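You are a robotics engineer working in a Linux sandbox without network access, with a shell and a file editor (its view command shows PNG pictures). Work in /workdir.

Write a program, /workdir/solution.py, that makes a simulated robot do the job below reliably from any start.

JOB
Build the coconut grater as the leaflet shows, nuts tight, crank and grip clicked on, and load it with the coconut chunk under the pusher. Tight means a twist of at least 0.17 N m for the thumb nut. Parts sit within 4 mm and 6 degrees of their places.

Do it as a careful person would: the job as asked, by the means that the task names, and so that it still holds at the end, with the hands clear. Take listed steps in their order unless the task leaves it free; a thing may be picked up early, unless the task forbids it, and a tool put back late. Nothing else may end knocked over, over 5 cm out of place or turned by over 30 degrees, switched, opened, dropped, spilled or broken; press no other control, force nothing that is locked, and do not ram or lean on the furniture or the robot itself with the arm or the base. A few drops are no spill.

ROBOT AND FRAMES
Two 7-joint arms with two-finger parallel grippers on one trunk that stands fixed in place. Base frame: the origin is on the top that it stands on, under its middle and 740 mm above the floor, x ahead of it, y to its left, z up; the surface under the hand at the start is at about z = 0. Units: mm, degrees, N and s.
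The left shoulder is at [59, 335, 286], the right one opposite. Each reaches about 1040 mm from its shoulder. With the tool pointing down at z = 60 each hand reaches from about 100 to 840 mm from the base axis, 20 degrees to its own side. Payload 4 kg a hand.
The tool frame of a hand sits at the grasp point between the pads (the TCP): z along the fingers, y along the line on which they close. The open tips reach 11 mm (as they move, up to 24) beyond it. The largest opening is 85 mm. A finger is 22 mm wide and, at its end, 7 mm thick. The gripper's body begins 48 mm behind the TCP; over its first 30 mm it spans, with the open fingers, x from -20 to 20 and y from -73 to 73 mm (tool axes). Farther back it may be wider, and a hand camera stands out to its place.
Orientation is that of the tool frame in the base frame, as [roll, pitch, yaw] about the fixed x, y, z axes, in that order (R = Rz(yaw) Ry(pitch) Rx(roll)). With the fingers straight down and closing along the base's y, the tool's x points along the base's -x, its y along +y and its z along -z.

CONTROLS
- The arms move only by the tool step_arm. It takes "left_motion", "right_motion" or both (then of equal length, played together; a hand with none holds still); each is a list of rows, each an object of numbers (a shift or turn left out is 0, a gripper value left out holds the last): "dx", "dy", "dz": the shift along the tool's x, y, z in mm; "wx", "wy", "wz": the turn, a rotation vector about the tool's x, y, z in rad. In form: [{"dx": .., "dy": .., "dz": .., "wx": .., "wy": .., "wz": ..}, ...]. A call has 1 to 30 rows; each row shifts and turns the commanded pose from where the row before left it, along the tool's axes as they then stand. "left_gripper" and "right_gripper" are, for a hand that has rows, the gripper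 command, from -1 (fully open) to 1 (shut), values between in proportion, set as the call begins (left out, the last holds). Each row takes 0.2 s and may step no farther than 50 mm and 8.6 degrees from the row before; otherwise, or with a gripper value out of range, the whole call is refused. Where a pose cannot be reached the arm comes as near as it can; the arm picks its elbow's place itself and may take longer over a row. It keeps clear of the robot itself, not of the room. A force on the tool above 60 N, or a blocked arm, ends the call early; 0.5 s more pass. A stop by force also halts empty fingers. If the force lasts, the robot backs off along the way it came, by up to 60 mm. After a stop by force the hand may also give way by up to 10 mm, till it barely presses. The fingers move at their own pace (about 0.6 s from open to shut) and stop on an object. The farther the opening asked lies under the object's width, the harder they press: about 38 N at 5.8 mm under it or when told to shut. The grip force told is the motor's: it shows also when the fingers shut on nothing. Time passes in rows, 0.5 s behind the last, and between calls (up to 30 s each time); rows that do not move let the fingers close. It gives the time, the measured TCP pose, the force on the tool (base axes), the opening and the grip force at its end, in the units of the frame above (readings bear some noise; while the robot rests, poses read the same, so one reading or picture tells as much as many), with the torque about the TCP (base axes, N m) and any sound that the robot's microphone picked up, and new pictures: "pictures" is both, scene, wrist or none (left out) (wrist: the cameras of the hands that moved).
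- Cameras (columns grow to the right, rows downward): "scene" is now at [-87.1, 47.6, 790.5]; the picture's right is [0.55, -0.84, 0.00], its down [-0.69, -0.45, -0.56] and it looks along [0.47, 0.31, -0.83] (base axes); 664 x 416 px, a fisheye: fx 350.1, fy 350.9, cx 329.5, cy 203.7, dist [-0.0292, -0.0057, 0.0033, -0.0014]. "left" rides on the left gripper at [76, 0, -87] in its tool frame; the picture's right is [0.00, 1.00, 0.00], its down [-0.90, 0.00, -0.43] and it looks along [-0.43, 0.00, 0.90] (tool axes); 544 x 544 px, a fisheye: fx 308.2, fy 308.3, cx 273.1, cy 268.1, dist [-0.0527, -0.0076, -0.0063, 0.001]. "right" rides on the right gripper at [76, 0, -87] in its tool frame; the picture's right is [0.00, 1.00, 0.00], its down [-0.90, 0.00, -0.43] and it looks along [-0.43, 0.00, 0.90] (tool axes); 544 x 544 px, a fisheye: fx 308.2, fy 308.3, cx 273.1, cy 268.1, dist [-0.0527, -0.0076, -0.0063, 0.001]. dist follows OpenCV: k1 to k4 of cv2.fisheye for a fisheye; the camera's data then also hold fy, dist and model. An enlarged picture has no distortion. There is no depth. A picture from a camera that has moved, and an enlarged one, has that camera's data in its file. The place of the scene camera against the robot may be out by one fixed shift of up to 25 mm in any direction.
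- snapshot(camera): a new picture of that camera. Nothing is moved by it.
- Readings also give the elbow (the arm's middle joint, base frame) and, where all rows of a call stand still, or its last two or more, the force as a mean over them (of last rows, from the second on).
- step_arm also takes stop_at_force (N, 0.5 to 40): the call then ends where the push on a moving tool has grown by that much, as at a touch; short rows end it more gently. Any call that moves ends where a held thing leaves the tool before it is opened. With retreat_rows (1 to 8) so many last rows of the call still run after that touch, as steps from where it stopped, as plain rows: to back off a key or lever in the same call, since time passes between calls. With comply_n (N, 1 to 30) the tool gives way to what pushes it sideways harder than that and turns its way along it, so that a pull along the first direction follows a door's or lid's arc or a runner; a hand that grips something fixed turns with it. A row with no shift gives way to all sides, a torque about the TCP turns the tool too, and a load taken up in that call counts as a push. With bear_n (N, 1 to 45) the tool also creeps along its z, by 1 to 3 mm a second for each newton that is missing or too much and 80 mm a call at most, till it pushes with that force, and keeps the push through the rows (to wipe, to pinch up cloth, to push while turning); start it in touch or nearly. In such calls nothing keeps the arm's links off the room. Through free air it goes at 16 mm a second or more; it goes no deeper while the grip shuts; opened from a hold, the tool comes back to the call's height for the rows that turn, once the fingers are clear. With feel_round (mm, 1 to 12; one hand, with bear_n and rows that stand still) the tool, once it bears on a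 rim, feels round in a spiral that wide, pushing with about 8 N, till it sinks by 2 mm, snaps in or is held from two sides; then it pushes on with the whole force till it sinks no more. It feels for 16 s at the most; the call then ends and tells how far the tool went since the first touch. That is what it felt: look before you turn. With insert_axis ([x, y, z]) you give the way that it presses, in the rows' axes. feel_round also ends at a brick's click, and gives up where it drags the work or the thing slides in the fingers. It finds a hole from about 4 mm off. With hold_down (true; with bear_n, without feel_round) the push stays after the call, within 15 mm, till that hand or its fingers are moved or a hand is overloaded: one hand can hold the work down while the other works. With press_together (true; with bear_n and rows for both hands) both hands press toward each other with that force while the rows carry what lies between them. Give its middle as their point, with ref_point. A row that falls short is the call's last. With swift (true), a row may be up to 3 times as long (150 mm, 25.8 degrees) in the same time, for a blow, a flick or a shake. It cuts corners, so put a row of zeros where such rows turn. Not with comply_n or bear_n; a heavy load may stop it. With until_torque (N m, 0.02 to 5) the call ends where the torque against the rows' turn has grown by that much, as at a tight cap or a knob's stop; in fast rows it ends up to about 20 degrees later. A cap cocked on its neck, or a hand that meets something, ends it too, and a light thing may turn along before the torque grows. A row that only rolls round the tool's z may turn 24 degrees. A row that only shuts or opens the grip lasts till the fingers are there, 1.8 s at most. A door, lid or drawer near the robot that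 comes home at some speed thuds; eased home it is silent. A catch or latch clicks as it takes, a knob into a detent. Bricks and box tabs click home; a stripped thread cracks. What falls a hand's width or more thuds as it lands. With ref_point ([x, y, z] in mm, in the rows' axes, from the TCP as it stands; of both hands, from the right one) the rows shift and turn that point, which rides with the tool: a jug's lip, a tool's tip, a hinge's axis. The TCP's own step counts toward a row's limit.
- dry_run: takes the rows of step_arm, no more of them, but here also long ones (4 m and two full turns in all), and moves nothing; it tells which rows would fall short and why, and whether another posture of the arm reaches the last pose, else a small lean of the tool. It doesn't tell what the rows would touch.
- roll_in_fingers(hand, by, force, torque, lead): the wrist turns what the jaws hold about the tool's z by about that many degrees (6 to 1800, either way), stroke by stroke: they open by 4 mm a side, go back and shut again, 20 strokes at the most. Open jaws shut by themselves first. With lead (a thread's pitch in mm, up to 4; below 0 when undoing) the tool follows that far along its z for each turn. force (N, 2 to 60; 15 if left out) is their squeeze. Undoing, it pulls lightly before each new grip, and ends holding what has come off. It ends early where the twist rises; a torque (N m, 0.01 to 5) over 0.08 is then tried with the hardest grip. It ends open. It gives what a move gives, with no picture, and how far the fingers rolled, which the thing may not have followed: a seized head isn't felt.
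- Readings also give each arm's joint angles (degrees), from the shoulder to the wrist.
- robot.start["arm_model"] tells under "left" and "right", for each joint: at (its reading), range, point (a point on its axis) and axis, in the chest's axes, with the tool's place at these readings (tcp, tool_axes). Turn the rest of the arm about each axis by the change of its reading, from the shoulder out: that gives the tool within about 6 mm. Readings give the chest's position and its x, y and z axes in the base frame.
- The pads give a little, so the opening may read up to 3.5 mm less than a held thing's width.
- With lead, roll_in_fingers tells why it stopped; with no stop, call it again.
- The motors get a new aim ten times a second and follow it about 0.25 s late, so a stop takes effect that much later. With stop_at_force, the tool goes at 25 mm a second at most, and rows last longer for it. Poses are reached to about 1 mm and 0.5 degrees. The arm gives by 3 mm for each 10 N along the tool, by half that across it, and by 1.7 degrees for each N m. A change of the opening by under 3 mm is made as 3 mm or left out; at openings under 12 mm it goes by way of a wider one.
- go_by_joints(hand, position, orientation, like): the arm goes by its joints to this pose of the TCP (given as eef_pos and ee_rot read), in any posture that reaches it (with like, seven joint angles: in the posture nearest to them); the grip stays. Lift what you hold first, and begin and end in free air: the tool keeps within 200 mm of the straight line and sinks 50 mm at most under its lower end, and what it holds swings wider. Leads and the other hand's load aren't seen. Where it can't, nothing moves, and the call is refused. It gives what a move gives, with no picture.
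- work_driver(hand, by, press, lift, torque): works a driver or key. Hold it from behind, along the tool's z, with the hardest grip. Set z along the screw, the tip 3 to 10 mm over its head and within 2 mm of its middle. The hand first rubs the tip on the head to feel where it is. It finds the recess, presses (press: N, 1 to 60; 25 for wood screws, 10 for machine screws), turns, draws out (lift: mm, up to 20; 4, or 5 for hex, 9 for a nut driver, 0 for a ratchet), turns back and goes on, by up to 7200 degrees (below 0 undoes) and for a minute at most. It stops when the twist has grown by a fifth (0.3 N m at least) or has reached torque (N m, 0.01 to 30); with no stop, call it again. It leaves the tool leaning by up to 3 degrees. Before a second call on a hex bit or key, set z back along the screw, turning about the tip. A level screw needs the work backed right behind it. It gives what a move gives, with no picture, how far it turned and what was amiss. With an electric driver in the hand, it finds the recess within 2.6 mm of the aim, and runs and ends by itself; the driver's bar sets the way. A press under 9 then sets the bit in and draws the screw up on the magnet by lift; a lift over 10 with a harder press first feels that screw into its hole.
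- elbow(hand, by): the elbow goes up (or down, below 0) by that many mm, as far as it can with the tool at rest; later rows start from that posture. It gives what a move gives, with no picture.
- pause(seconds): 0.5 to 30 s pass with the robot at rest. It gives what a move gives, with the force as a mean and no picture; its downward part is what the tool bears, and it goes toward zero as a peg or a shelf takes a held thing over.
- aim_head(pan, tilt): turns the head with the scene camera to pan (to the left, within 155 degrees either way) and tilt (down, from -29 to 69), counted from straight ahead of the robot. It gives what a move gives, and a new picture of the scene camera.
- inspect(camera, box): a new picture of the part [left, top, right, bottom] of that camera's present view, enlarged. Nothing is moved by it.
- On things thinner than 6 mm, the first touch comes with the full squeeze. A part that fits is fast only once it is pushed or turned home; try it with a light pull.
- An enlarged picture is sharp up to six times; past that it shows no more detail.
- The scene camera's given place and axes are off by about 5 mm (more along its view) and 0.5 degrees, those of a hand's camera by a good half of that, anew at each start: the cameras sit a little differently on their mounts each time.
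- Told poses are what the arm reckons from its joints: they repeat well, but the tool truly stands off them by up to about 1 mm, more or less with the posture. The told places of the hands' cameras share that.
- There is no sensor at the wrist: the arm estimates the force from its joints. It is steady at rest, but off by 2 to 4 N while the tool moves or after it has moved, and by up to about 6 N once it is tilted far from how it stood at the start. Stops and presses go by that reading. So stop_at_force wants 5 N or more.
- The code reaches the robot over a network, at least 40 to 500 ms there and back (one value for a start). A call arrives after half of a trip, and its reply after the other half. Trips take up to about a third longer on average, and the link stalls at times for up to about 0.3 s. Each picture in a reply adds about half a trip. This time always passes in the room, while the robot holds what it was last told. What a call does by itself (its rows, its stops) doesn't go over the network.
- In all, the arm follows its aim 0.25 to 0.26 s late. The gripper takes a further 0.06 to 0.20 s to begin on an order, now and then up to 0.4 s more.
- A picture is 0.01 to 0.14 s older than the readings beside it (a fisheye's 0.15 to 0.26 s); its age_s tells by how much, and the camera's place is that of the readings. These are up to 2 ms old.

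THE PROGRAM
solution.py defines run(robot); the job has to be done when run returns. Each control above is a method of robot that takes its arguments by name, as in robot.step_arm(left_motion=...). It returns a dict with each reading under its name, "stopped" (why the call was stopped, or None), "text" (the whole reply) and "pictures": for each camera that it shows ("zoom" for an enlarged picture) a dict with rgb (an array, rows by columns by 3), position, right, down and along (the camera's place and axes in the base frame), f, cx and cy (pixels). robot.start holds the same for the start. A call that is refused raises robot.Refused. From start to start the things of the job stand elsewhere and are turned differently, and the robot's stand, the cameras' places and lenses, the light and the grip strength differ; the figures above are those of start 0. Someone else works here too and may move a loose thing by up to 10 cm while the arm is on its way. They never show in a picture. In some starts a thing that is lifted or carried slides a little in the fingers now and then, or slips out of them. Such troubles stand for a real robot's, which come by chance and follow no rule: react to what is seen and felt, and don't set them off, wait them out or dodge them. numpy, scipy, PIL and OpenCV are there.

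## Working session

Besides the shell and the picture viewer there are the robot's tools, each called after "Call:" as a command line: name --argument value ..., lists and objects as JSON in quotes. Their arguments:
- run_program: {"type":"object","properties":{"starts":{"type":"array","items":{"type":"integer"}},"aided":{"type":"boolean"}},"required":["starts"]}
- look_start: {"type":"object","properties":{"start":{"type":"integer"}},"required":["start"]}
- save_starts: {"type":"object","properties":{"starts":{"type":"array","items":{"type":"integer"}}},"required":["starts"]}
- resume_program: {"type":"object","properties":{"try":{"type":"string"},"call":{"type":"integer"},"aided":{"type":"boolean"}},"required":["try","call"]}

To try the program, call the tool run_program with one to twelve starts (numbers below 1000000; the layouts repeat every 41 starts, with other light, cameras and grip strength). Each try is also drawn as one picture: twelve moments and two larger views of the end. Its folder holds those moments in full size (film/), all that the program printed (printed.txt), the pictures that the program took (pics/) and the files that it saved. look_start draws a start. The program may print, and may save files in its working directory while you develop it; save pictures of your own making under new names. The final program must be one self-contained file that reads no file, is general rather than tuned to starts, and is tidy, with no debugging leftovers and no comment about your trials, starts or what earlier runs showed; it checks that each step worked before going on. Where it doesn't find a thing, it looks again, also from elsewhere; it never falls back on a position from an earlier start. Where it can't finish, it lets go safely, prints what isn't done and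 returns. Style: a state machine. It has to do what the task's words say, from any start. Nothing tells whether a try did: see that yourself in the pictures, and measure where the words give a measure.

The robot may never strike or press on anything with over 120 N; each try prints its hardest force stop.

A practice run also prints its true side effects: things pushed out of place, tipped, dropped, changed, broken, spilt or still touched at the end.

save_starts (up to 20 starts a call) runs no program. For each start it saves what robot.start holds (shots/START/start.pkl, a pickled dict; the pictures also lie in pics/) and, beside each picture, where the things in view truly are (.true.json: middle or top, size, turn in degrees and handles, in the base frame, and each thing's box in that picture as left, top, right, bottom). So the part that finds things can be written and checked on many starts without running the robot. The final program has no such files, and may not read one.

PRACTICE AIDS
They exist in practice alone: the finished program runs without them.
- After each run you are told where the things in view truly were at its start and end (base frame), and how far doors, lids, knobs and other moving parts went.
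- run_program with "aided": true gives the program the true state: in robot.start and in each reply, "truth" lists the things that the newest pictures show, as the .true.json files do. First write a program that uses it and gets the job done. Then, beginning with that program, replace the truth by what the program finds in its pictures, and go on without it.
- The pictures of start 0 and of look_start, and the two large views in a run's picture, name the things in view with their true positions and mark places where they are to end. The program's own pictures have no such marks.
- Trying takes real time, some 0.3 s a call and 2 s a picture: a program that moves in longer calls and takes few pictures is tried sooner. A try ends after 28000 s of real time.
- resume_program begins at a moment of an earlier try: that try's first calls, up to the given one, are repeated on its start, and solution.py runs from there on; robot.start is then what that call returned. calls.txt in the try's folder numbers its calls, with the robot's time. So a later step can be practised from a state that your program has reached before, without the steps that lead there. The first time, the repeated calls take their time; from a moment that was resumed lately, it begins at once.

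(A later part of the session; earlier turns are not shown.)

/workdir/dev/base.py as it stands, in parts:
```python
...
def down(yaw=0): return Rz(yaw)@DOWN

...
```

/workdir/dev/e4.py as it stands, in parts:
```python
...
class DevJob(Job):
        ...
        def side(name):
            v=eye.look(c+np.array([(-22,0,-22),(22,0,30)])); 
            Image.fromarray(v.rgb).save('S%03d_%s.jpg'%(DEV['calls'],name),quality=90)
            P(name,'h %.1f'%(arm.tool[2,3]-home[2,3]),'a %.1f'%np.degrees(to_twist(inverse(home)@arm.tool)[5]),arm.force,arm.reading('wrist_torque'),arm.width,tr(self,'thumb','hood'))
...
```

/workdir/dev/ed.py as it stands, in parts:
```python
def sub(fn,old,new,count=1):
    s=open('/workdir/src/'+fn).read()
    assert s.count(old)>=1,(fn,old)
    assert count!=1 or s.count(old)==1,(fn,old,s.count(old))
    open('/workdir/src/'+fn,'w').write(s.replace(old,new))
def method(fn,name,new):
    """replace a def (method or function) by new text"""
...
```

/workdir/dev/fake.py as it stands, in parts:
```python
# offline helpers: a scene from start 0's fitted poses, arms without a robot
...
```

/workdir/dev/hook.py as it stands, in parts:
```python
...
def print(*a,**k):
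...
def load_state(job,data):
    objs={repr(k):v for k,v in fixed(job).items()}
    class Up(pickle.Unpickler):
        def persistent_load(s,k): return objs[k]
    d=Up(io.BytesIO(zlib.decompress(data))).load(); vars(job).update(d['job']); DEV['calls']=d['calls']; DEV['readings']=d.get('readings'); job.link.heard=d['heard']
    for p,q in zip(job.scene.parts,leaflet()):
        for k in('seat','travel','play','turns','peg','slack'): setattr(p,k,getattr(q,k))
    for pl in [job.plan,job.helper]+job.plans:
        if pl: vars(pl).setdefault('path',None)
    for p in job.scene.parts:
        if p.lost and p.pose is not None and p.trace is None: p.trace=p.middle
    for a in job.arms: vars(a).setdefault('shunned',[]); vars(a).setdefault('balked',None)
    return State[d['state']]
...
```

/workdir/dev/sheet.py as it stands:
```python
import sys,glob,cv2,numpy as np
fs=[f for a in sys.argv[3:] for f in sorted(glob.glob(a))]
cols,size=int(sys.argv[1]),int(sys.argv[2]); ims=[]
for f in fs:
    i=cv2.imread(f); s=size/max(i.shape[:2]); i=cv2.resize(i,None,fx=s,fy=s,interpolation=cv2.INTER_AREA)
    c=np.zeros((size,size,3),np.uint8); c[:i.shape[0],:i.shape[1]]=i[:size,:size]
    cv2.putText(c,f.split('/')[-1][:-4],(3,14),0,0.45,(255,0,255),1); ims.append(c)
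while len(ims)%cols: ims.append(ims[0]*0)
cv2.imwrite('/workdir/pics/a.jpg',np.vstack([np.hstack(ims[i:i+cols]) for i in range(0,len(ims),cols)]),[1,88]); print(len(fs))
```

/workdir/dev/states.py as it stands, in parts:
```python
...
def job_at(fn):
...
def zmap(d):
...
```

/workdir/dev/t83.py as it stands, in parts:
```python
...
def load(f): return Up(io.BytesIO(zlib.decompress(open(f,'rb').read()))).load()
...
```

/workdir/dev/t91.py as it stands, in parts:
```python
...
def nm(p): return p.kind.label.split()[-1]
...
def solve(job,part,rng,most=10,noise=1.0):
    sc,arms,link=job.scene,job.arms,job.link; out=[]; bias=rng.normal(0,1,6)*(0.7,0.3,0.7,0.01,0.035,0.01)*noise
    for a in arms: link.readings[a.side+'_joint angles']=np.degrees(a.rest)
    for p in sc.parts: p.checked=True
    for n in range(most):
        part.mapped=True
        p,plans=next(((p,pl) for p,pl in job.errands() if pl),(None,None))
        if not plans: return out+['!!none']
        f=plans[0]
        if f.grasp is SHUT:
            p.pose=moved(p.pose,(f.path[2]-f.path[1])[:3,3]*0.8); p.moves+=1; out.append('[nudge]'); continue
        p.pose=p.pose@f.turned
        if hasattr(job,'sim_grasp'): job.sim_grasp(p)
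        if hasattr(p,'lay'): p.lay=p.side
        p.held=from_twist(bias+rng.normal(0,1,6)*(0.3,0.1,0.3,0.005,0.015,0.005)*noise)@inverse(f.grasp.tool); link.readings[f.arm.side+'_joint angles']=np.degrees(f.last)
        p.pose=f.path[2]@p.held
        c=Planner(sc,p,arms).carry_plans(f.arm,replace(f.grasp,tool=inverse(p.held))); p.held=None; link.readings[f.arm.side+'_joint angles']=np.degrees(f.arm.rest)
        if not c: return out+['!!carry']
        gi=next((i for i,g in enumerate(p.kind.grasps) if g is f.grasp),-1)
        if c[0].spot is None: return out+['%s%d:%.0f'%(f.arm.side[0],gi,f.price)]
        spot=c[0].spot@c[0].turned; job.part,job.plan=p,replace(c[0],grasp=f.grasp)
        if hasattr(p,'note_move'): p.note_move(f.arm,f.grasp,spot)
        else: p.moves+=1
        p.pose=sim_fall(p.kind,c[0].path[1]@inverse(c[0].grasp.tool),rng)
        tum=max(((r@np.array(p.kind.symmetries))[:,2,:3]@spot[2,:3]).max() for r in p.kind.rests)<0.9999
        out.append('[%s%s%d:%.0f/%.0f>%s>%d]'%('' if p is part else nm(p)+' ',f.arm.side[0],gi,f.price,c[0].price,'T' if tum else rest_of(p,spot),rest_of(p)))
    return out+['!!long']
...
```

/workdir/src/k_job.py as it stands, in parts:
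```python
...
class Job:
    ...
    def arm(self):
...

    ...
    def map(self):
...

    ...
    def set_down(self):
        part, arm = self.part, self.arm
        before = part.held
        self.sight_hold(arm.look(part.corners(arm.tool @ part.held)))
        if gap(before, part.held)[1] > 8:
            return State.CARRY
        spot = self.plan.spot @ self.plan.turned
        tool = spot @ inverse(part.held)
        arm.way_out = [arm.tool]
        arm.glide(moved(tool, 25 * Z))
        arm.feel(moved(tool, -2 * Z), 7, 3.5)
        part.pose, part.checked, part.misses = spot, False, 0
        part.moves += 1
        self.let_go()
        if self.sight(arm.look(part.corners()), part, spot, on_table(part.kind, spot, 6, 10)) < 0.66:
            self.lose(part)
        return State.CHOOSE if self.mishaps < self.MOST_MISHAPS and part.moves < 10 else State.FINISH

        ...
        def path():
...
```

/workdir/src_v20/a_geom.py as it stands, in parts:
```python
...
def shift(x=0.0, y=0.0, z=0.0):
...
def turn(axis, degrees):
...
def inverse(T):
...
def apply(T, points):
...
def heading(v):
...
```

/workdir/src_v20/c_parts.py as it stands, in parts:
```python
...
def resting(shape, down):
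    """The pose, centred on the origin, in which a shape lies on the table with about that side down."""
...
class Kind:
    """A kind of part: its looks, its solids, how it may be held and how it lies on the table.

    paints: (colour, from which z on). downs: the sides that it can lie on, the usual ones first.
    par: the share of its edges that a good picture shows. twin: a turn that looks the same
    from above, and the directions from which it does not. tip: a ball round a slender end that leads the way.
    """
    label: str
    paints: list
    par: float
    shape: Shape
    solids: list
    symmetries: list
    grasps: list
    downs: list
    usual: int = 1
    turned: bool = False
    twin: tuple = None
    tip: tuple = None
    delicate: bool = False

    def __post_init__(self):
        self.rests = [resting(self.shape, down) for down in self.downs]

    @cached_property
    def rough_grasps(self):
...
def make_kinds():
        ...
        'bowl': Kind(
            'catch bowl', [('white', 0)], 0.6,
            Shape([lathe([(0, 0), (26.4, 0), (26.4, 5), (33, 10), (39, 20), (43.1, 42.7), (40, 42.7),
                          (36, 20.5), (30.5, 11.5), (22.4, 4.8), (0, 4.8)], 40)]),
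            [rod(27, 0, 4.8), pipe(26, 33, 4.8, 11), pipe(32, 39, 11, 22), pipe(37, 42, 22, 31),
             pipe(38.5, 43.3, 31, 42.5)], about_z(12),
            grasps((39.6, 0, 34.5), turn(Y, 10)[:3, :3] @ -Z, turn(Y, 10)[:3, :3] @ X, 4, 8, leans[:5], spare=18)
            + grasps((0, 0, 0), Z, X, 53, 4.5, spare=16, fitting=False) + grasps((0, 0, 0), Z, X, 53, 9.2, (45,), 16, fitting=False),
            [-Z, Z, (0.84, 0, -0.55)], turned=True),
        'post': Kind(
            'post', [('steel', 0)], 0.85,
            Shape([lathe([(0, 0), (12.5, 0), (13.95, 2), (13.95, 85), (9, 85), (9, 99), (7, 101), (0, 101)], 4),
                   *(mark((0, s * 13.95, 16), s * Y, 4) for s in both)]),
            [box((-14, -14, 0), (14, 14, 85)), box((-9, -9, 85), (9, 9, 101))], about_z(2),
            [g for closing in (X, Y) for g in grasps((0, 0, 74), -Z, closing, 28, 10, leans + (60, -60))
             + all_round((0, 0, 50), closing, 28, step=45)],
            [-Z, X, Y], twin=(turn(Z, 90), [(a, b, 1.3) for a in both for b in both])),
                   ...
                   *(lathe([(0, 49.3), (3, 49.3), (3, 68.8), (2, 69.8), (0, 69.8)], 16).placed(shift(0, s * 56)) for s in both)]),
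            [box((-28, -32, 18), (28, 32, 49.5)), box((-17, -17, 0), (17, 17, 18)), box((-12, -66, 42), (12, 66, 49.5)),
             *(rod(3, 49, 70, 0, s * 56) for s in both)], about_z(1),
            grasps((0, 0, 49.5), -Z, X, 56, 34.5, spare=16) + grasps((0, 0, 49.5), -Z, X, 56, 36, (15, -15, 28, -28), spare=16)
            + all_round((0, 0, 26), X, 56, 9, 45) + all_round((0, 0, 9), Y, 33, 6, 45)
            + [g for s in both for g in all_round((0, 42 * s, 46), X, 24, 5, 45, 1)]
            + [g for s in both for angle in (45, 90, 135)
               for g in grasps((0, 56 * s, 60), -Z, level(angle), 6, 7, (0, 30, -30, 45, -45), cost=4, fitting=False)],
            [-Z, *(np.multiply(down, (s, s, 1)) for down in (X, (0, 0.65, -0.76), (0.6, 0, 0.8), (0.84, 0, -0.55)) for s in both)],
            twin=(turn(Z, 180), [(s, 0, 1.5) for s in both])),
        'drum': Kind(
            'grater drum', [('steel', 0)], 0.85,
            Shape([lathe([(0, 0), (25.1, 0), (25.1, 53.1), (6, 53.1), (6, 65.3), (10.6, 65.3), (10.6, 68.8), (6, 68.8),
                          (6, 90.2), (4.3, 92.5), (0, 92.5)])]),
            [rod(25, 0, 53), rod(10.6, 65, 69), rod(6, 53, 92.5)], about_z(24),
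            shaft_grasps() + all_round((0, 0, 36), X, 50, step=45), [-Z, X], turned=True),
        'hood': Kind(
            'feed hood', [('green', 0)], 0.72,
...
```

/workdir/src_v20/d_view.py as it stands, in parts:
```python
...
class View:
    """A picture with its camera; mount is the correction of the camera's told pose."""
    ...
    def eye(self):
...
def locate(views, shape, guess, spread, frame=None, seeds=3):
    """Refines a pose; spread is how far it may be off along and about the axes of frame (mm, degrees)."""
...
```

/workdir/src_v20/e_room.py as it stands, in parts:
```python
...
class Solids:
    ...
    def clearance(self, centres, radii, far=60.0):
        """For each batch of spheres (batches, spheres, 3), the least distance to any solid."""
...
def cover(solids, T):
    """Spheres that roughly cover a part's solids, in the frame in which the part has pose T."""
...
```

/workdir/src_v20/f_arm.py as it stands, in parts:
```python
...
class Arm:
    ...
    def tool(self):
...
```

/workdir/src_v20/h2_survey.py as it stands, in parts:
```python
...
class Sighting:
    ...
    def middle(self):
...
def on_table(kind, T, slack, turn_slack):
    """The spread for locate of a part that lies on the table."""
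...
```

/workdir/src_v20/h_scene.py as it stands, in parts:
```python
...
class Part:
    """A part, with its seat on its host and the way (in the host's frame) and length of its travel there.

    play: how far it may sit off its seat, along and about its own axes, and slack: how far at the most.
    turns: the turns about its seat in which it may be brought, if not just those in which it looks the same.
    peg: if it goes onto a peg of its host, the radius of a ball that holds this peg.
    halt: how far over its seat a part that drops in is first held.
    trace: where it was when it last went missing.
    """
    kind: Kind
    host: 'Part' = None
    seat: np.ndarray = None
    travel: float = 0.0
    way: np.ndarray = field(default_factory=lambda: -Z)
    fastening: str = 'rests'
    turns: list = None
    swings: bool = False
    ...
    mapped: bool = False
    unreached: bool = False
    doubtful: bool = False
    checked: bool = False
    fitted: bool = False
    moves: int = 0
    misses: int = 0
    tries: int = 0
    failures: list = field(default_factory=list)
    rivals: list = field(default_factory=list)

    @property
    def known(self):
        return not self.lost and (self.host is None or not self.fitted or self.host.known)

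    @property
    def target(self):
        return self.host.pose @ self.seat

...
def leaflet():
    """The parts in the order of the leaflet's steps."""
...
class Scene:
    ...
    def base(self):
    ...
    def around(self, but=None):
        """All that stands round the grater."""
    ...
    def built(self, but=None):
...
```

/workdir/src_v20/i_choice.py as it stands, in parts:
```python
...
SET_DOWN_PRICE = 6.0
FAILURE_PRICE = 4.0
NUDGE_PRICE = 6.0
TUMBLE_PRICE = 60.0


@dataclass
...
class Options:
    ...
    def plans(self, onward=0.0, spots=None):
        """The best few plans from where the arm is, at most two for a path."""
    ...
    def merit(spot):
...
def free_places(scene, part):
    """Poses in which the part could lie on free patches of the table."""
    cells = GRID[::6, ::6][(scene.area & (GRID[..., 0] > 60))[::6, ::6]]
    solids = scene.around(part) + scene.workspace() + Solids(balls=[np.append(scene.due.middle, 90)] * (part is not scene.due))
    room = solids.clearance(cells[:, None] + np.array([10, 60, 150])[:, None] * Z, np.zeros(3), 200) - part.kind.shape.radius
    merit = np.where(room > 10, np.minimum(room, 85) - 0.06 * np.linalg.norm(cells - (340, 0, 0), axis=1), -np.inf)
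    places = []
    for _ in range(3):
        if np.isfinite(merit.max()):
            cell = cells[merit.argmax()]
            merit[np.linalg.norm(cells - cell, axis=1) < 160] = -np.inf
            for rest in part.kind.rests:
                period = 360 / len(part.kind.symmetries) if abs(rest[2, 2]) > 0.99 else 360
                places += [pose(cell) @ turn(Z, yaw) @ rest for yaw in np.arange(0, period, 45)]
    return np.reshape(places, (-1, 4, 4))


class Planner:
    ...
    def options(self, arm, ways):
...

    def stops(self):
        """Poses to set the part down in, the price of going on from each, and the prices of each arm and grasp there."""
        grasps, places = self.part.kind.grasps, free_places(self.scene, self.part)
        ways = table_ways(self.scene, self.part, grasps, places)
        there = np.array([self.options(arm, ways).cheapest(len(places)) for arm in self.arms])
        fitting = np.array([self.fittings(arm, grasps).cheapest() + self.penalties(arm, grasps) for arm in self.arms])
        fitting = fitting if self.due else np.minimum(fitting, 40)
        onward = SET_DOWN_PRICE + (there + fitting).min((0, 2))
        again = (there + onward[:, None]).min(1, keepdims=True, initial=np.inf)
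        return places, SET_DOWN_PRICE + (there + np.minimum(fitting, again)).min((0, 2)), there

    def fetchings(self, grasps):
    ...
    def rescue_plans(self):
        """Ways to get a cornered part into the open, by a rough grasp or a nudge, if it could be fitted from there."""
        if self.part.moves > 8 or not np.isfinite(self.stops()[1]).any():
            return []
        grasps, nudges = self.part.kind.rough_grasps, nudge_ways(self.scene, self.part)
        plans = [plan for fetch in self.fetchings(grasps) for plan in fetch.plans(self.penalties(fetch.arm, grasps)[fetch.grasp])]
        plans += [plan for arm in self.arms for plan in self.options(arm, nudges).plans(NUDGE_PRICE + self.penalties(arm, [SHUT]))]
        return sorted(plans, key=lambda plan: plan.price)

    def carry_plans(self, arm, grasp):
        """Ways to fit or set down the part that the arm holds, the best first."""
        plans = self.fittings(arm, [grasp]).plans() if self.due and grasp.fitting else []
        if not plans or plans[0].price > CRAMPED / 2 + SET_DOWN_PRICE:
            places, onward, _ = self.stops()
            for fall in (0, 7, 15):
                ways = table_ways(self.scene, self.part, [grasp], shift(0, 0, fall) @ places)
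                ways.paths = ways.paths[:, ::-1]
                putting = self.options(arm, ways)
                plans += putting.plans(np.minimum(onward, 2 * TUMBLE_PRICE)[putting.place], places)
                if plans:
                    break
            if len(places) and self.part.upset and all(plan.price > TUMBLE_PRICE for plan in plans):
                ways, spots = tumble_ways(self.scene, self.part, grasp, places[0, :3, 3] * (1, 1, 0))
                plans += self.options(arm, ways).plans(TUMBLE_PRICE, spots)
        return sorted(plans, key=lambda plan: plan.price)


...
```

```bash
cd /workdir && cat > dev/t93.py <<'E'
exec(open('/workdir/dev/t91.py').read())
def study(fn,d,n,side,c,first=0):
    job=job_at(fn); part=job.scene.due; arm=job.arms[side]; kind=part.kind
    for call in sorted(zmap(d))[-n:len(zmap(d))-first]:
        f=zmap(d)[call]; j=json.load(open(f)); j['rgb']=np.array(Image.open(f[:-4]+'png').convert('RGB')); v=View(j,np.eye(4)); tool=v.told@inverse(arm.camera)
        best=[]
        for k,r in enumerate(kind.rests):
            for yaw in range(0,360,45):
                T=shift(*c,0)@turn(Z,yaw)@r
                if k in RESTS: best.append((*locate([v],kind.shape,T,on_table(kind,T,5,12),seeds=1),k))
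        T,s,k=max(best,key=lambda e:e[1])
        print(call,'tool',tool[:3,3].round(),'z',tool[:3,2],'| rest',k,'%.2f'%s,apply(T,kind.shape.middle).round(),'axis %.0f'%heading(T[:3,2]),'z in part',T[:3,:3].T@tool[:3,2],flush=True)
RESTS=(2,3); study('runs/067_start297/state_0371_CHOOSE.pkl','runs/076_start543',11,1,(81,-144))
E
time python3 dev/t93.py; grep -n "def on_table" -A12 src/*.py
```

```text
612 tool [ 118. -145.  129.] z [-0.35  0.   -0.94] | rest 3 0.96 [  78. -143.   11.] axis -179 z in part [ 1.   -0.01  0.03]
615 tool [ 115. -144.  130.] z [-0.32  0.   -0.95] | rest 3 0.96 [  78. -143.   11.] axis -179 z in part [ 1.   -0.01  0.  ]
617 tool [  96. -144.   73.] z [-0.33  0.   -0.95] | rest 3 0.98 [  78. -143.   11.] axis -180 z in part [ 1. -0.  0.]
622 tool [  82. -144.  211.] z [-0.33  0.   -0.95] | rest 3 0.20 [  89. -144.   11.] axis 3 z in part [ 0.79  0.02 -0.61]
624 tool [  80. -144.  209.] z [-0.35  0.   -0.94] | rest 3 0.21 [  83. -146.   11.] axis 6 z in part [ 0.77  0.04 -0.63]
631 tool [ 118. -144.  130.] z [-0.35  0.   -0.94] | rest 3 0.99 [  79. -142.   11.] axis -180 z in part [ 1.   -0.    0.02]
634 tool [ 115. -143.  130.] z [-0.33 -0.   -0.94] | rest 3 0.97 [  78. -142.   11.] axis 180 z in part [1.   0.   0.01]
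636 tool [  96. -143.   73.] z [-0.32  0.01 -0.95] | rest 3 0.94 [  79. -142.   11.] axis 179 z in part [ 1. -0. -0.]
641 tool [  81. -143.  211.] z [-0.32  0.   -0.95] | rest 3 0.16 [  88. -145.   11.] axis 0 z in part [ 0.79  0.01 -0.61]
643 tool [  81. -144.  210.] z [-0.34 -0.   -0.94] | rest 3 0.19 [  85. -147.   11.] axis 6 z in part [ 0.78  0.04 -0.63]
650 tool [ 117. -142.  130.] z [-0.35  0.   -0.94] | rest 3 0.97 [  76. -141.   11.] axis -180 z in part [ 1.   -0.    0.03]
src/h2_survey.py:176:def on_table(kind, T, slack, turn_slack):
src/h2_survey.py-177-    """The spread for locate of a part that lies on the table."""
src/h2_survey.py-178-    return slack, slack, 0.5, 0, 0, 0 if kind.turned and abs(T[2, 2]) > 0.99 else turn_slack
src/h2_survey.py-179-
src/h2_survey.py-180-
src/h2_survey.py-181-def plate_blobs(view, base, known):
src/h2_survey.py-182-    """The points of the base's plate at which a picture shows something that is neither green nor one of the known bodies."""
src/h2_survey.py-183-    points = apply(base, np.stack(np.meshgrid(np.arange(-90, 91, CELL), np.arange(-54, 55, CELL), [PLATE]), -1)[:, :, 0])
src/h2_survey.py-184-    hidden = cv2.dilate(shadow(view, known) | shadow(view, view.screens), disc(3 * view.scale(base[:3, 3])))
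src/h2_survey.py-185-    u, v = np.moveaxis(np.clip(view.project(points).round().astype(int), 0, view.size - 1), -1, 0)
src/h2_survey.py-186-    odd = view.shows(view.project(points)) & (hidden[v, u] == 0) & ~looks(view, 'green', points.reshape(-1, 3)).reshape(u.shape)
src/h2_survey.py-187-    count, labels = cv2.connectedComponents(binary_opening(odd, np.ones((2, 2))).astype(np.uint8))
src/h2_survey.py-188-    return [points[labels == k] for k in range(1, count) if (labels == k).sum() >= 12]
real	0m12.123s
user	0m11.639s
sys	0m0.382s
```

```bash
cd /workdir && cat > dev/t94.py <<'E'
exec(open('/workdir/dev/t91.py').read())
d='runs/076_start555'; job=job_at('runs/068_start309/state_0201_CHOOSE.pkl'); arm=job.arms[0]
for call in sorted(zmap(d))[-62:]:
    f=zmap(d)[call]; j=json.load(open(f)); j['rgb']=np.array(Image.open(f[:-4]+'png').convert('RGB')); v=View(j,np.eye(4)); tool=v.told@inverse(arm.camera)
    if tool[2,3]<260: print(call,os.path.basename(f)[:4],tool[:3,3].round(),'z',tool[:3,2],'y',tool[:3,1])
E
python3 dev/t94.py
```

```text
375 423_ [ 281. -112.  220.] z [-0.35  0.52 -0.78] y [-0.93 -0.23  0.27]
379 427_ [208. -11. 150.] z [-0.  0. -1.] y [ 1.   -0.01 -0.  ]
381 429_ [209. -10.  90.] z [ 0.01 -0.   -1.  ] y [ 1.   -0.01  0.01]
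386 434_ [208.  -9. 210.] z [ 0.01  0.   -1.  ] y [ 1.   -0.01  0.01]
389 438_ [207.  13. 210.] z [ 0.   -0.57 -0.82] y [1. 0. 0.]
396 445_ [209.  77. 117.] z [ 0.  -0.6 -0.8] y [1. 0. 0.]
406 455_ [ 281. -113.  220.] z [-0.35  0.52 -0.78] y [-0.93 -0.23  0.27]
410 460_ [208. -12. 150.] z [ 0.  0. -1.] y [ 1. -0.  0.]
412 462_ [208. -11.  90.] z [ 0.  0. -1.] y [ 1. -0.  0.]
417 467_ [209. -11. 210.] z [ 0. -0. -1.] y [ 1. -0.  0.]
419 469_ [208.  13. 210.] z [ 0.   -0.55 -0.84] y [1. 0. 0.]
432 483_ [ 293. -134.  222.] z [-0.29  0.55 -0.78] y [-0.79 -0.6  -0.13]
436 487_ [246. -16. 150.] z [ 0.  0. -1.] y [0.94 0.35 0.  ]
438 489_ [245. -16.  90.] z [ 0.  0. -1.] y [0.94 0.35 0.  ]
443 494_ [246. -16. 210.] z [ 0.  0. -1.] y [0.94 0.34 0.  ]
445 496_ [206.  14. 210.] z [ 0.   -0.55 -0.84] y [ 1.  0. -0.]
452 504_ [207.  71. 122.] z [-0.   -0.54 -0.84] y [ 1.  0. -0.]
462 514_ [ 280. -114.  220.] z [-0.35  0.52 -0.78] y [-0.93 -0.23  0.27]
466 518_ [206. -12. 150.] z [ 0. -0. -1.] y [1. 0. 0.]
468 520_ [207. -11.  90.] z [ 0.01  0.01 -1.  ] y [1.   0.01 0.01]
473 525_ [207. -12. 211.] z [ 0.01  0.01 -1.  ] y [1.   0.01 0.01]
476 529_ [207.  14. 210.] z [ 0.01 -0.54 -0.84] y [ 1.    0.01 -0.  ]
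483 536_ [207.  72. 120.] z [ 0.01 -0.56 -0.83] y [ 1.    0.01 -0.  ]
493 546_ [ 280. -113.  220.] z [-0.35  0.52 -0.78] y [-0.94 -0.23  0.26]
497 550_ [207. -11. 150.] z [ 0.  0. -1.] y [1. 0. 0.]
499 552_ [206. -11.  91.] z [ 0. -0. -1.] y [1. 0. 0.]
504 558_ [207. -11. 211.] z [ 0.  0. -1.] y [1. 0. 0.]
506 560_ [207.  13. 211.] z [ 0.01 -0.55 -0.83] y [1.   0.   0.01]
513 567_ [206.  73. 122.] z [ 0.   -0.55 -0.84] y [ 1.    0.01 -0.  ]
523 577_ [ 279. -112.  220.] z [-0.35  0.52 -0.78] y [-0.94 -0.23  0.27]
527 582_ [205. -10. 150.] z [-0. -0. -1.] y [ 1.  0. -0.]
529 584_ [206.  -9.  90.] z [ 0.01  0.01 -1.  ] y [1.   0.01 0.01]
534 589_ [205.  -9. 211.] z [ 0.01  0.01 -1.  ] y [1.   0.01 0.01]
537 592_ [207.  14. 210.] z [ 0.   -0.54 -0.84] y [ 1.    0.01 -0.  ]
544 599_ [209.  71. 122.] z [ 0.   -0.55 -0.84] y [1. 0. 0.]
554 609_ [ 282. -114.  220.] z [-0.35  0.52 -0.78] y [-0.94 -0.23  0.26]
558 614_ [209. -12. 150.] z [ 0.  0. -1.] y [ 1. -0.  0.]
560 616_ [210. -10.  90.] z [ 0.  0. -1.] y [ 1. -0.  0.]
565 621_ [210. -10. 211.] z [ 0.  0. -1.] y [ 1. -0.  0.]
568 624_ [207.  13. 210.] z [-0.   -0.55 -0.83] y [ 1. -0. -0.]
575 631_ [207.  71. 122.] z [-0.   -0.55 -0.84] y [ 1. -0. -0.]
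```

```bash
cd /workdir && grep -n "\.rests\|\.moves\|usual" src/*.py | cut -c1-190; cat > /tmp/e.py <<'E'
exec(open('/workdir/dev/ed.py').read())
sub('c_parts.py','''    paints: (colour, from which z on). downs: the sides that it can lie on, the usual ones first.
    par:''','''    paints: (colour, from which z on). downs: the sides that it can lie on, the usual ones first, the shaky ones last.
    par:''')
sub('c_parts.py','''    usual: int = 1
''','''    usual: int = 1
    shaky: int = 0
''')
sub('c_parts.py','''        self.rests = [resting(self.shape, down) for down in self.downs]
''','''        self.rests = [resting(self.shape, down) for down in self.downs]
        self.steady_rests = self.rests[:len(self.rests) - self.shaky]
''')
sub('c_parts.py','[-Z, Z, (0.84, 0, -0.55)], turned=True)','[-Z, Z, (0.84, 0, -0.55)], shaky=1, turned=True)')
sub('c_parts.py','''for down in (X, (0, 0.65, -0.76), (0.6, 0, 0.8), (0.84, 0, -0.55)) for s in both)],
            twin=''','''for down in (X, (0.6, 0, 0.8), (0, 0.65, -0.76), (0.84, 0, -0.55)) for s in both)],
            shaky=4, twin=''')
sub('h_scene.py','''    trace: where it was when it last went missing.
''','''    trace: where it was when it last went missing. spots: the poses in which it has been set down.
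''')
sub('h_scene.py','''    failures: list = field(default_factory=list)
''','''    failures: list = field(default_factory=list)
    spots: list = field(default_factory=list)
''')
sub('i_choice.py','''    for _ in range(3):
        if np.isfinite(merit.max()):''','''    for _ in range(3 if part.moves < 3 else 5):
        if np.isfinite(merit.max()):''')
sub('i_choice.py','for rest in part.kind.rests:','for rest in part.kind.steady_rests:')
sub('i_choice.py','''    def stops(self):''','''    def repeats(self, places):
        """For each place, a price for the times that the part was set down there before, or on the same odd side."""
        kind = self.part.kind
        apart = np.abs(places[:, None] - np.reshape(self.part.spots, (-1, 4, 4)))
        same_side = apart[..., 2, :3].max(-1) < 0.01
        same_place = (apart[..., :3, :] < (0.01, 0.01, 0.01, 40)).all((2, 3))
        odd = (places[:, 2, :3] @ np.array(kind.rests[:kind.usual])[:, 2, :3].T).max(1) < 0.99
        return FAILURE_PRICE * (3 * same_place + 0.5 * same_side * odd[:, None]).sum(1)

    def stops(self):''')
sub('i_choice.py','''        onward = SET_DOWN_PRICE + (there + fitting).min((0, 2))
        again = (there + onward[:, None]).min(1, keepdims=True, initial=np.inf)
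        return places, SET_DOWN_PRICE + (there + np.minimum(fitting, again)).min((0, 2)), there
''','''        tolls, onward = SET_DOWN_PRICE + self.repeats(places), np.full(len(places), np.inf)
        for _ in range(4):
            again = (there + onward[:, None]).min(1, keepdims=True, initial=np.inf)
            onward = tolls + (there + np.minimum(fitting, again)).min((0, 2))
        return places, onward, there
''')
sub('i_choice.py','self.part.moves > 8 or','self.part.moves >= MOST_MOVES or')
sub('i_choice.py','''TUMBLE_PRICE = 60.0
''','''TUMBLE_PRICE = 60.0
MOST_MOVES = 24
''')
sub('k_job.py','''        part.pose, part.checked, part.misses = spot, False, 0
''','''        part.pose, part.checked, part.misses = spot, False, 0
        part.spots.append(self.plan.spot)
''')
sub('k_job.py','part.moves < 10 else','part.moves < MOST_MOVES else')
E
python3 /tmp/e.py && sed -i "s/        if hasattr(p,'note_move'): p.note_move(f.arm,f.grasp,spot)/        p.spots.append(c[0].spot)/; s/        else: p.moves+=1/        p.moves+=1/" dev/t91.py && sed -i "s/        if p.lost and p.pose is not None and p.trace is None: p.trace=p.middle/        vars(p).setdefault('spots',[])\n&/" dev/hook.py && time python3 dev/t91.py
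```

```text
src/c_parts.py:147:    paints: (colour, from which z on). downs: the sides that it can lie on, the usual ones first.
src/c_parts.py:159:    usual: int = 1
src/c_parts.py:166:        self.rests = [resting(self.shape, down) for down in self.downs]
src/c_parts.py:270:            [(0.06, -1, 0), (0.06, 1, 0), -Z, (-0.2, 0, 1)], usual=2),
src/h_scene.py:85:        """Whether the part lies otherwise than usual."""
src/h_scene.py:87:        return all(((rest @ turns)[:, 2, :3] @ self.pose[2, :3]).max() < 0.9 for rest in self.kind.rests[:self.kind.usual])
src/i_choice.py:239:            for rest in part.kind.rests:
src/i_choice.py:340:        if self.part.moves > 8 or not np.isfinite(self.stops()[1]).any():
src/i_choice.py:410:    part.checked = then < CRAMPED or part.moves >= 2
src/i_choice.py:419:    return sorted((p for p in scene.parts if not p.fitted and p is not part and p.moves < 3 and distance(p) < 200), key=distance)
src/j_body.py:90:        wanted = [(kind, rest) for kind in kinds for rest in kind.rests[:None if all_rests else kind.usual]]
src/j_body.py:111:        wanted = [(part.kind, rest) for part in scene.parts if part.lost for rest in part.kind.rests]
src/k_job.py:300:            self.base_origin = self.base_origin if scene.base.moves else scene.base.pose
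src/k_job.py:301:            self.base_goal = better_base(scene, self.arms, self.base_origin) if scene.base.moves < 2 else None
src/k_job.py:312:            yield from fetch([due] * due.unreached + [p for p in neighbours(scene, due) if not p.moves])
src/k_job.py:344:        part.moves += 1
src/k_job.py:393:        base.moves += 1
src/k_job.py:431:        part.moves += 1
src/k_job.py:435:        return State.CHOOSE if self.mishaps < self.MOST_MISHAPS and part.moves < 10 else State.FINISH
nut 2 0 [l13:21/19>3>3][r10:13/10>0>0]l0:3 8s
nut 2 90 [l17:23/19>3>3][r10:13/10>0>0]l0:3 9s
nut 2 180 [r11:17/13>0>0]l0:3 4s
nut 2 270 [l13:22/18>3>3][r10:13/10>0>0]l0:3 8s
nut 3 45 [r7:12/12>0>0]l0:3 4s
[[  81. -144.]
 [ 153.  144.]
 [ 243.  396.]]
cradle 1 0 [r40:21/20>1>1][r118:13/10>0>0]l0:2 23s
cradle 1 90 [r122:17/11>0>0]l0:2 12s
cradle 2 45 [l30:22/21>2>2][l120:14/11>0>0]l0:2 23s
cradle 2 135 [r121:19/10>0>0]r0:2 12s
[[  63.  144.]
 [  81. -144.]
 [ 207.  -18.]]
real	1m45.556s
user	1m41.753s
sys	0m1.273s
```

```bash
cd /workdir && cat > dev/t95.py <<'E'
exec(open('/workdir/dev/t91.py').read())
seed=int(sys.argv[1]); rng=np.random.default_rng(seed); t0=time.time()
dirs=[d for d in sorted(glob.glob('runs/0[67][0-9]_start*')) if len(glob.glob(d+'/state_*_VERIFY.pkl'))>=12 and os.path.exists(d+'/first.pkl') and d>='runs/067']
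cases=[(i,k) for i in map(int,sys.argv[3:]) for k in range(leaflet()[i].kind.usual,len(leaflet()[i].kind.rests))]
while True:
  for n in rng.permutation(len(cases)):
    i,k=cases[n]
    if time.time()-t0>float(sys.argv[2]): sys.exit()
    d=dirs[rng.integers(len(dirs))]
    for fn in sorted(glob.glob(d+'/state_*_CHOOSE.pkl')):
        job=job_at(fn); sc=job.scene
        if sc.due is sc.parts[i] and not any(p.lost or p.doubtful for p in sc.parts): break
    else: continue
    part=sc.due; part.failures=[]; part.moves=0; job.base_goal=None; sc.base.checked=True
    while True:
        c=part.middle[:2]+rng.normal(0,50,2) if rng.random()<0.5 else sc.base.middle[:2]+rng.normal(0,110,2)
        T=shift(*c,0)@turn(Z,rng.uniform(0,360))@part.kind.rests[k]; sp=cover(part.kind.solids,T)
        if c[0]>20 and (sc.around(part)+sc.built()).clearance(sp[None,:,:3],sp[:,3])[0]>0: break
    part.pose=T; part.trace=part.middle; t=time.time()
    r=solve(job,part,rng,9)
    print('%-7s%d'%(nm(part),k),''.join(r),'%.0fs'%(time.time()-t),fn[5:] if r[-1][0]=='!' or len(r)>4 else '',T[:3].round(3).tolist() if r[-1][0]=='!' else '',flush=True)
E
export OMP_NUM_THREADS=1 OPENBLAS_NUM_THREADS=1
(python3 dev/t95.py 1 480 1 4 6 2 5 > /tmp/m1.txt 2>&1 &) ; (python3 dev/t95.py 2 480 3 7 8 9 10 11 12 > /tmp/m2.txt 2>&1 &)
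grep -n -i "stopp\|left the" runs/076_start555/calls.txt | head; python3 - <<'E'
exec(open('/workdir/dev/states.py').read())
d='runs/076_start555'; job=job_at('runs/068_start309/state_0201_CHOOSE.pkl'); arm=job.arms[0]
for call in sorted(zmap(d)):
    if not 195<call<376: continue
    f=zmap(d)[call]; j=json.load(open(f)); j['rgb']=np.array(Image.open(f[:-4]+'png').convert('RGB')); v=View(j,np.eye(4)); tool=v.told@inverse(arm.camera)
    if tool[2,3]<260: print(call,os.path.basename(f)[:4],tool[:3,3].round(),'z',tool[:3,2],'y',tool[:3,1])
E
```

```text
200 237_ [364. 171. 152.] z [ 0.24 -0.07 -0.97] y [ 0.26  0.97 -0.01]
203 240_ [239. 286. 140.] z [ 0.  0. -1.] y [-0.03  1.    0.  ]
205 242_ [239. 287.  81.] z [ 0.  0. -1.] y [-0.03  1.    0.  ]
210 247_ [239. 287. 211.] z [ 0.  0. -1.] y [-0.03  1.    0.  ]
212 249_ [448. 146. 227.] z [-0.01  0.01 -1.  ] y [0.26 0.97 0.01]
213 250_ [448. 146. 227.] z [-0.01  0.01 -1.  ] y [0.26 0.97 0.01]
216 254_ [210. -15. 210.] z [-0.46 -0.46 -0.76] y [ 0.71 -0.71 -0.  ]
229 268_ [ 266. -113.  230.] z [-0.35  0.52 -0.78] y [-0.94 -0.23  0.26]
235 274_ [162. -75. 130.] z [ 0.28  0.34 -0.9 ] y [-0.77  0.64  0.  ]
237 276_ [179. -55.  78.] z [ 0.28  0.34 -0.9 ] y [-0.77  0.64  0.  ]
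253 294_ [ 344. -183.  220.] z [-0.35  0.52 -0.78] y [-0.94 -0.23  0.26]
258 299_ [269. -82. 150.] z [ 0. -0. -1.] y [1.   0.03 0.  ]
260 301_ [269. -80.  91.] z [ 0.    0.01 -1.  ] y [1.   0.03 0.  ]
265 306_ [270.  10.  71.] z [ 0.    0.01 -1.  ] y [1.   0.03 0.  ]
268 310_ [207.  14. 210.] z [ 0.   -0.54 -0.84] y [1. 0. 0.]
275 317_ [208.  71. 123.] z [ 0.   -0.54 -0.84] y [1. 0. 0.]
285 328_ [ 282. -113.  220.] z [-0.35  0.52 -0.78] y [-0.93 -0.23  0.27]
289 332_ [208. -11. 150.] z [ 0.  0. -1.] y [1.   0.01 0.  ]
291 334_ [208. -10.  91.] z [ 0.  0. -1.] y [1.   0.01 0.  ]
296 339_ [208.  -9. 211.] z [ 0.  0. -1.] y [1.   0.01 0.  ]
298 342_ [207.  14. 210.] z [-0.01 -0.55 -0.83] y [ 1.   -0.   -0.01]
305 349_ [209.  74. 122.] z [-0.   -0.55 -0.83] y [ 1. -0.  0.]
315 359_ [ 281. -111.  219.] z [-0.35  0.52 -0.78] y [-0.94 -0.23  0.27]
319 364_ [208.  -8. 150.] z [ 0. -0. -1.] y [ 1.   -0.01  0.  ]
321 366_ [208.  -8.  90.] z [ 0.  0. -1.] y [ 1.   -0.01  0.  ]
326 371_ [208.  -8. 210.] z [-0.    0.01 -1.  ] y [ 1.  0. -0.]
328 373_ [207.  14. 210.] z [-0.   -0.55 -0.84] y [ 1.  0. -0.]
335 380_ [207.  73. 121.] z [-0.   -0.55 -0.83] y [ 1.  0. -0.]
345 391_ [ 280. -112.  220.] z [-0.35  0.52 -0.78] y [-0.93 -0.24  0.27]
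349 395_ [207. -10. 150.] z [ 0. -0. -1.] y [1.   0.01 0.  ]
351 397_ [206.  -9.  90.] z [-0.  0. -1.] y [ 1. -0. -0.]
356 403_ [206.  -9. 211.] z [-0.    0.01 -1.  ] y [ 1. -0. -0.]
358 405_ [207.  14. 210.] z [ 0.   -0.55 -0.84] y [1. 0. 0.]
365 412_ [209.  71. 123.] z [-0.   -0.54 -0.84] y [ 1.   -0.02  0.01]
375 423_ [ 281. -112.  220.] z [-0.35  0.52 -0.78] y [-0.93 -0.23  0.27]
```

```bash
cd /workdir && d=runs/076_start555/pics; python3 dev/sheet.py 4 330 $d/247_zoom.png $d/249_zoom.png $d/250_zoom.png $d/254_zoom.png $d/268_zoom.png $d/274_zoom.png $d/276_zoom.png $d/306_zoom.png
```

```text
8
```

View /workdir/pics/a.jpg

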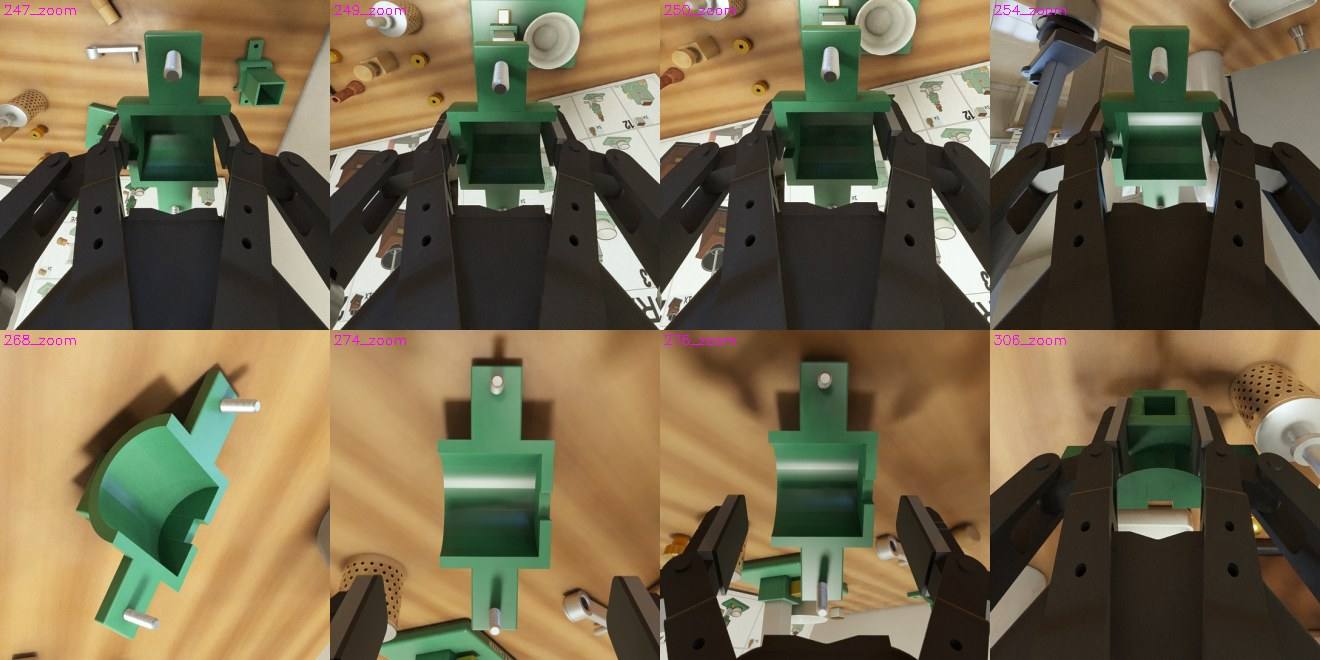

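```bash
cd /workdir && cat > /tmp/e.py <<'E'
exec(open('/workdir/dev/ed.py').read())
method('i_choice.py','repeats','''    def tolls(self, places):
        """The price of setting the part down in each place: more on an odd side, and more for each time that it was tried."""
        kind = self.part.kind
        odd = (places[:, 2, :3] @ np.array(kind.rests[:kind.usual])[:, 2, :3].T).max(1) < 0.99
        apart = np.abs(places[:, None] - np.reshape(self.part.spots, (-1, 4, 4)))
        same_side = (apart[..., 2, :3] < 0.01).all(2).sum(1)
        same_place = (apart[..., :3, :] < (0.01, 0.01, 0.01, 40)).all((2, 3)).sum(1)
        return SET_DOWN_PRICE + FAILURE_PRICE * (odd * (1 + same_side) / 2 + 3 * same_place)
''')
sub('i_choice.py','tolls, onward = SET_DOWN_PRICE + self.repeats(places), ','tolls, onward = self.tolls(places), ')
E
python3 /tmp/e.py; grep -n "def tolls" -B3 -A24 src/i_choice.py; sleep 200; cat /tmp/m1.txt /tmp/m2.txt
```

```text
294-        """For each grasp, a price for the times that it has failed with this arm."""
295-        return np.array([FAILURE_PRICE * sum(side == arm.side and g is grasp for side, g in self.part.failures) for grasp in grasps])
296-
297:    def tolls(self, places):
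298-        """The price of setting the part down in each place: more on an odd side, and more for each time that it was tried."""
299-        kind = self.part.kind
300-        odd = (places[:, 2, :3] @ np.array(kind.rests[:kind.usual])[:, 2, :3].T).max(1) < 0.99
301-        apart = np.abs(places[:, None] - np.reshape(self.part.spots, (-1, 4, 4)))
302-        same_side = (apart[..., 2, :3] < 0.01).all(2).sum(1)
303-        same_place = (apart[..., :3, :] < (0.01, 0.01, 0.01, 40)).all((2, 3)).sum(1)
304-        return SET_DOWN_PRICE + FAILURE_PRICE * (odd * (1 + same_side) / 2 + 3 * same_place)
305-
306-    def stops(self):
307-        """Poses to set the part down in, the price of going on from each, and the prices of each arm and grasp there."""
308-        grasps, places = self.part.kind.grasps, free_places(self.scene, self.part)
309-        ways = table_ways(self.scene, self.part, grasps, places)
310-        there = np.array([self.options(arm, ways).cheapest(len(places)) for arm in self.arms])
311-        fitting = np.array([self.fittings(arm, grasps).cheapest() + self.penalties(arm, grasps) for arm in self.arms])
312-        fitting = fitting if self.due else np.minimum(fitting, 40)
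313-        tolls, onward = self.tolls(places), np.full(len(places), np.inf)
314-        for _ in range(4):
315-            again = (there + onward[:, None]).min(1, keepdims=True, initial=np.inf)
316-            onward = tolls + (there + np.minimum(fitting, again)).min((0, 2))
317-        return places, onward, there
318-
319-    def fetchings(self, grasps):
320-        """For each arm, the options for taking the part from where it lies."""
321-        ways = table_ways(self.scene, self.part, grasps)
bowl   2 l9:5 0s  
hood   1 [l50:21/17>3>3][r49:12/10>5>3]l37:4 20s  
post   2 [r32:22/19>2>2][r22:14/13>2>2]l8:6 16s  
hood   7 [l16:25/23>1>1][r55:16/14>2>2]l38:10 18s  
cradle 6 l8:9 0s  
hood   2 [r57:14/11>2>2]l38:4 12s  
hood   3 [nudge][l-1:7/14>3>3]l40:4 19s  
post   1 [l64:12/10>1>1]r42:4 9s  
hood   6 [l28:23/20>1>1][l50:14/13>3>3]r40:7 19s  
cradle 1 [l39:21/20>1>1][l88:14/9>0>0]l1:1 20s  
cradle 2 [l91:15/10>0>0]l4:2 12s  
cradle 3 [l39:26/21>1>1][l122:14/10>0>0]l0:2 21s  
grip   1 [l20:11/10>1>1]r3:5 15s  
crank  2 [l44:14/9>2>2]r5:4 5s  
nut    3 [l11:9/9>0>0]r0:2 5s  
pusher 1 [r11:11/9>1>1]r4:4 4s  
nut    2 [l4:24/23>3>3][l5:16/16>2>2][l11:9/8>0>0]l0:1 12s  
pin    1 [r11:82/69>T>0]r1:12 4s  
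chunk  2 [r22:23/21>1>1][l28:14/13>1>1]r4:5 8s  
pusher 2 [r21:18/17>1>1][l11:13/13>1>1]l4:4 8s  
chunk  1 [l11:12/11>1>1]r5:5 5s  
grip   2 [l12:10/9>0>0]l1:3 14s  
nut    2 [l11:13/9>0>0]l0:2 5s  
nut    3 [l18:19/16>2>2][r7:9/8>0>0]l0:2 9s  
nut    1 [l19:31/25>2>2][l5:20/18>2>2][l11:10/9>0>0]l0:1 11s  
crank  3 [l51:79/62>T>2][l45:10/9>2>2]r5:3 11s  
nut    1 [r19:30/28>2>2][l6:17/15>3>3][r11:9/8>0>0]l0:1 15s  
pusher 1 r5:8 0s  
nut    3 [l11:16/9>0>0]l0:1 4s  
pusher 2 [l9:19/18>1>1][l11:14/12>1>1]r5:4 8s  
nut    2 [r14:18/17>3>3][r12:10/10>0>0]r0:2 10s  
```

```bash
cd /workdir && cat > /tmp/e.py <<'E'
exec(open('/workdir/dev/ed.py').read())
sub('i_choice.py','(apart[..., 2, :3] < 0.01)','(apart[..., 2, :3] < 0.1)')
sub('i_choice.py','(0.01, 0.01, 0.01, 40)','(0.1, 0.1, 0.1, 40)')
sub('i_choice.py','''                plans += self.options(arm, ways).plans(TUMBLE_PRICE, spots)''','''                ways.prices += self.tolls(spots) - SET_DOWN_PRICE
                plans += self.options(arm, ways).plans(TUMBLE_PRICE, spots)''')
E
python3 /tmp/e.py; sleep 250; tail -n +13 /tmp/m1.txt; tail -n +20 /tmp/m2.txt
```

```text
cradle 4 [l30:22/21>2>2][l91:14/10>0>0]r0:2 22s  
cradle 7 [r92:14/10>0>0]l0:2 11s  
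bowl   1 [l13:77/56>T>0]l1:2 3s  
cradle 8 [r121:15/11>0>0]l0:1 9s  
hood   5 [l50:16/15>5>3]l37:11 8s  
hood   4 [r-1:6/15>2>2]l38:7 9s  
cradle 5 [l68:12/8>0>0]l1:1 10s  
drum   1 r4:3 1s  
hood   1 [l63:23/23>1>1][r54:17/15>2>2]l38:11 21s  
hood   3 [l49:18/17>3>3][l46:10/8>0>0]l31:1 20s  
post   1 l48:6 1s  
cradle 2 [l30:22/21>2>2][l91:15/11>0>0]l0:3 19s  
cradle 6 r5:5 0s  
cradle 1 [l39:31/31>3>3][r39:24/22>1>1][l93:15/11>0>0]r3:2 29s  
hood   5 [nudge][r48:12/11>3>3]l37:5 19s  
post   2 [l14:14/9>0>0]l34:1 7s  
bowl   2 l7:8 0s  
hood   6 [l75:31/31>1>1][r50:25/21>5>3][r50:26/23>3>3][l48:14/12>3>3]l40:4 35s 075_start505/state_0229_CHOOSE.pkl 
drum   1 l10:5 1s  
cradle 5 r2:8 0s  
nut    1 [l19:26/23>2>2][r12:12/11>0>0]l0:4 9s  
chunk  1 [l19:11/11>1>1]l5:5 4s  
nut    2 [l6:17/15>3>3][r11:9/8>0>0]r0:2 8s  
nut    1 [l20:25/24>2>2][r5:17/15>3>3][l11:9/8>0>0]l0:2 11s  
grip   1 [l20:10/9>1>1]r3:4 9s  
nut    3 [r7:9/8>0>0]l0:2 5s  
crank  3 [r53:81/70>T>3][l50:78/59>T>2][r45:11/9>2>2]r5:3 14s  
grip   2 [r33:13/11>0>0]l1:5 14s  
crank  2 [l44:13/13>2>2]r11:7 5s  
pin    1 [r9:85/78>T>0]l1:4 3s  
chunk  2 [l22:24/21>1>1][r11:14/13>1>1]l5:5 9s  
nut    3 [r18:22/17>2>2][l7:10/8>0>0]l0:3 8s  
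nut    3 [l5:18/15>3>3][r7:9/8>0>0]l0:2 9s  
pusher 1 [l11:11/10>1>1]r5:4 4s  
nut    1 [l19:27/23>2>2][r12:14/15>3>3][l11:9/8>0>0]r0:2 13s  
chunk  1 [r11:12/11>1>1]l5:5 5s  
chunk  2 [l-1:3/23>2>2][r9:17/16>1>1]r6:8 10s  
nut    2 [r17:20/18>2>2][l11:10/9>0>0]l0:1 7s  
grip   2 [r34:10/9>0>0]r1:4 12s  
pin    1 [l38:80/70>T>0]l1:4 3s  
crank  3 [l-1:7/64>T>0]r3:5 6s  
pusher 2 [r9:19/17>1>1][r11:13/12>1>1]r4:5 7s  
grip   1 [l20:9/9>1>1]r3:3 13s  
```

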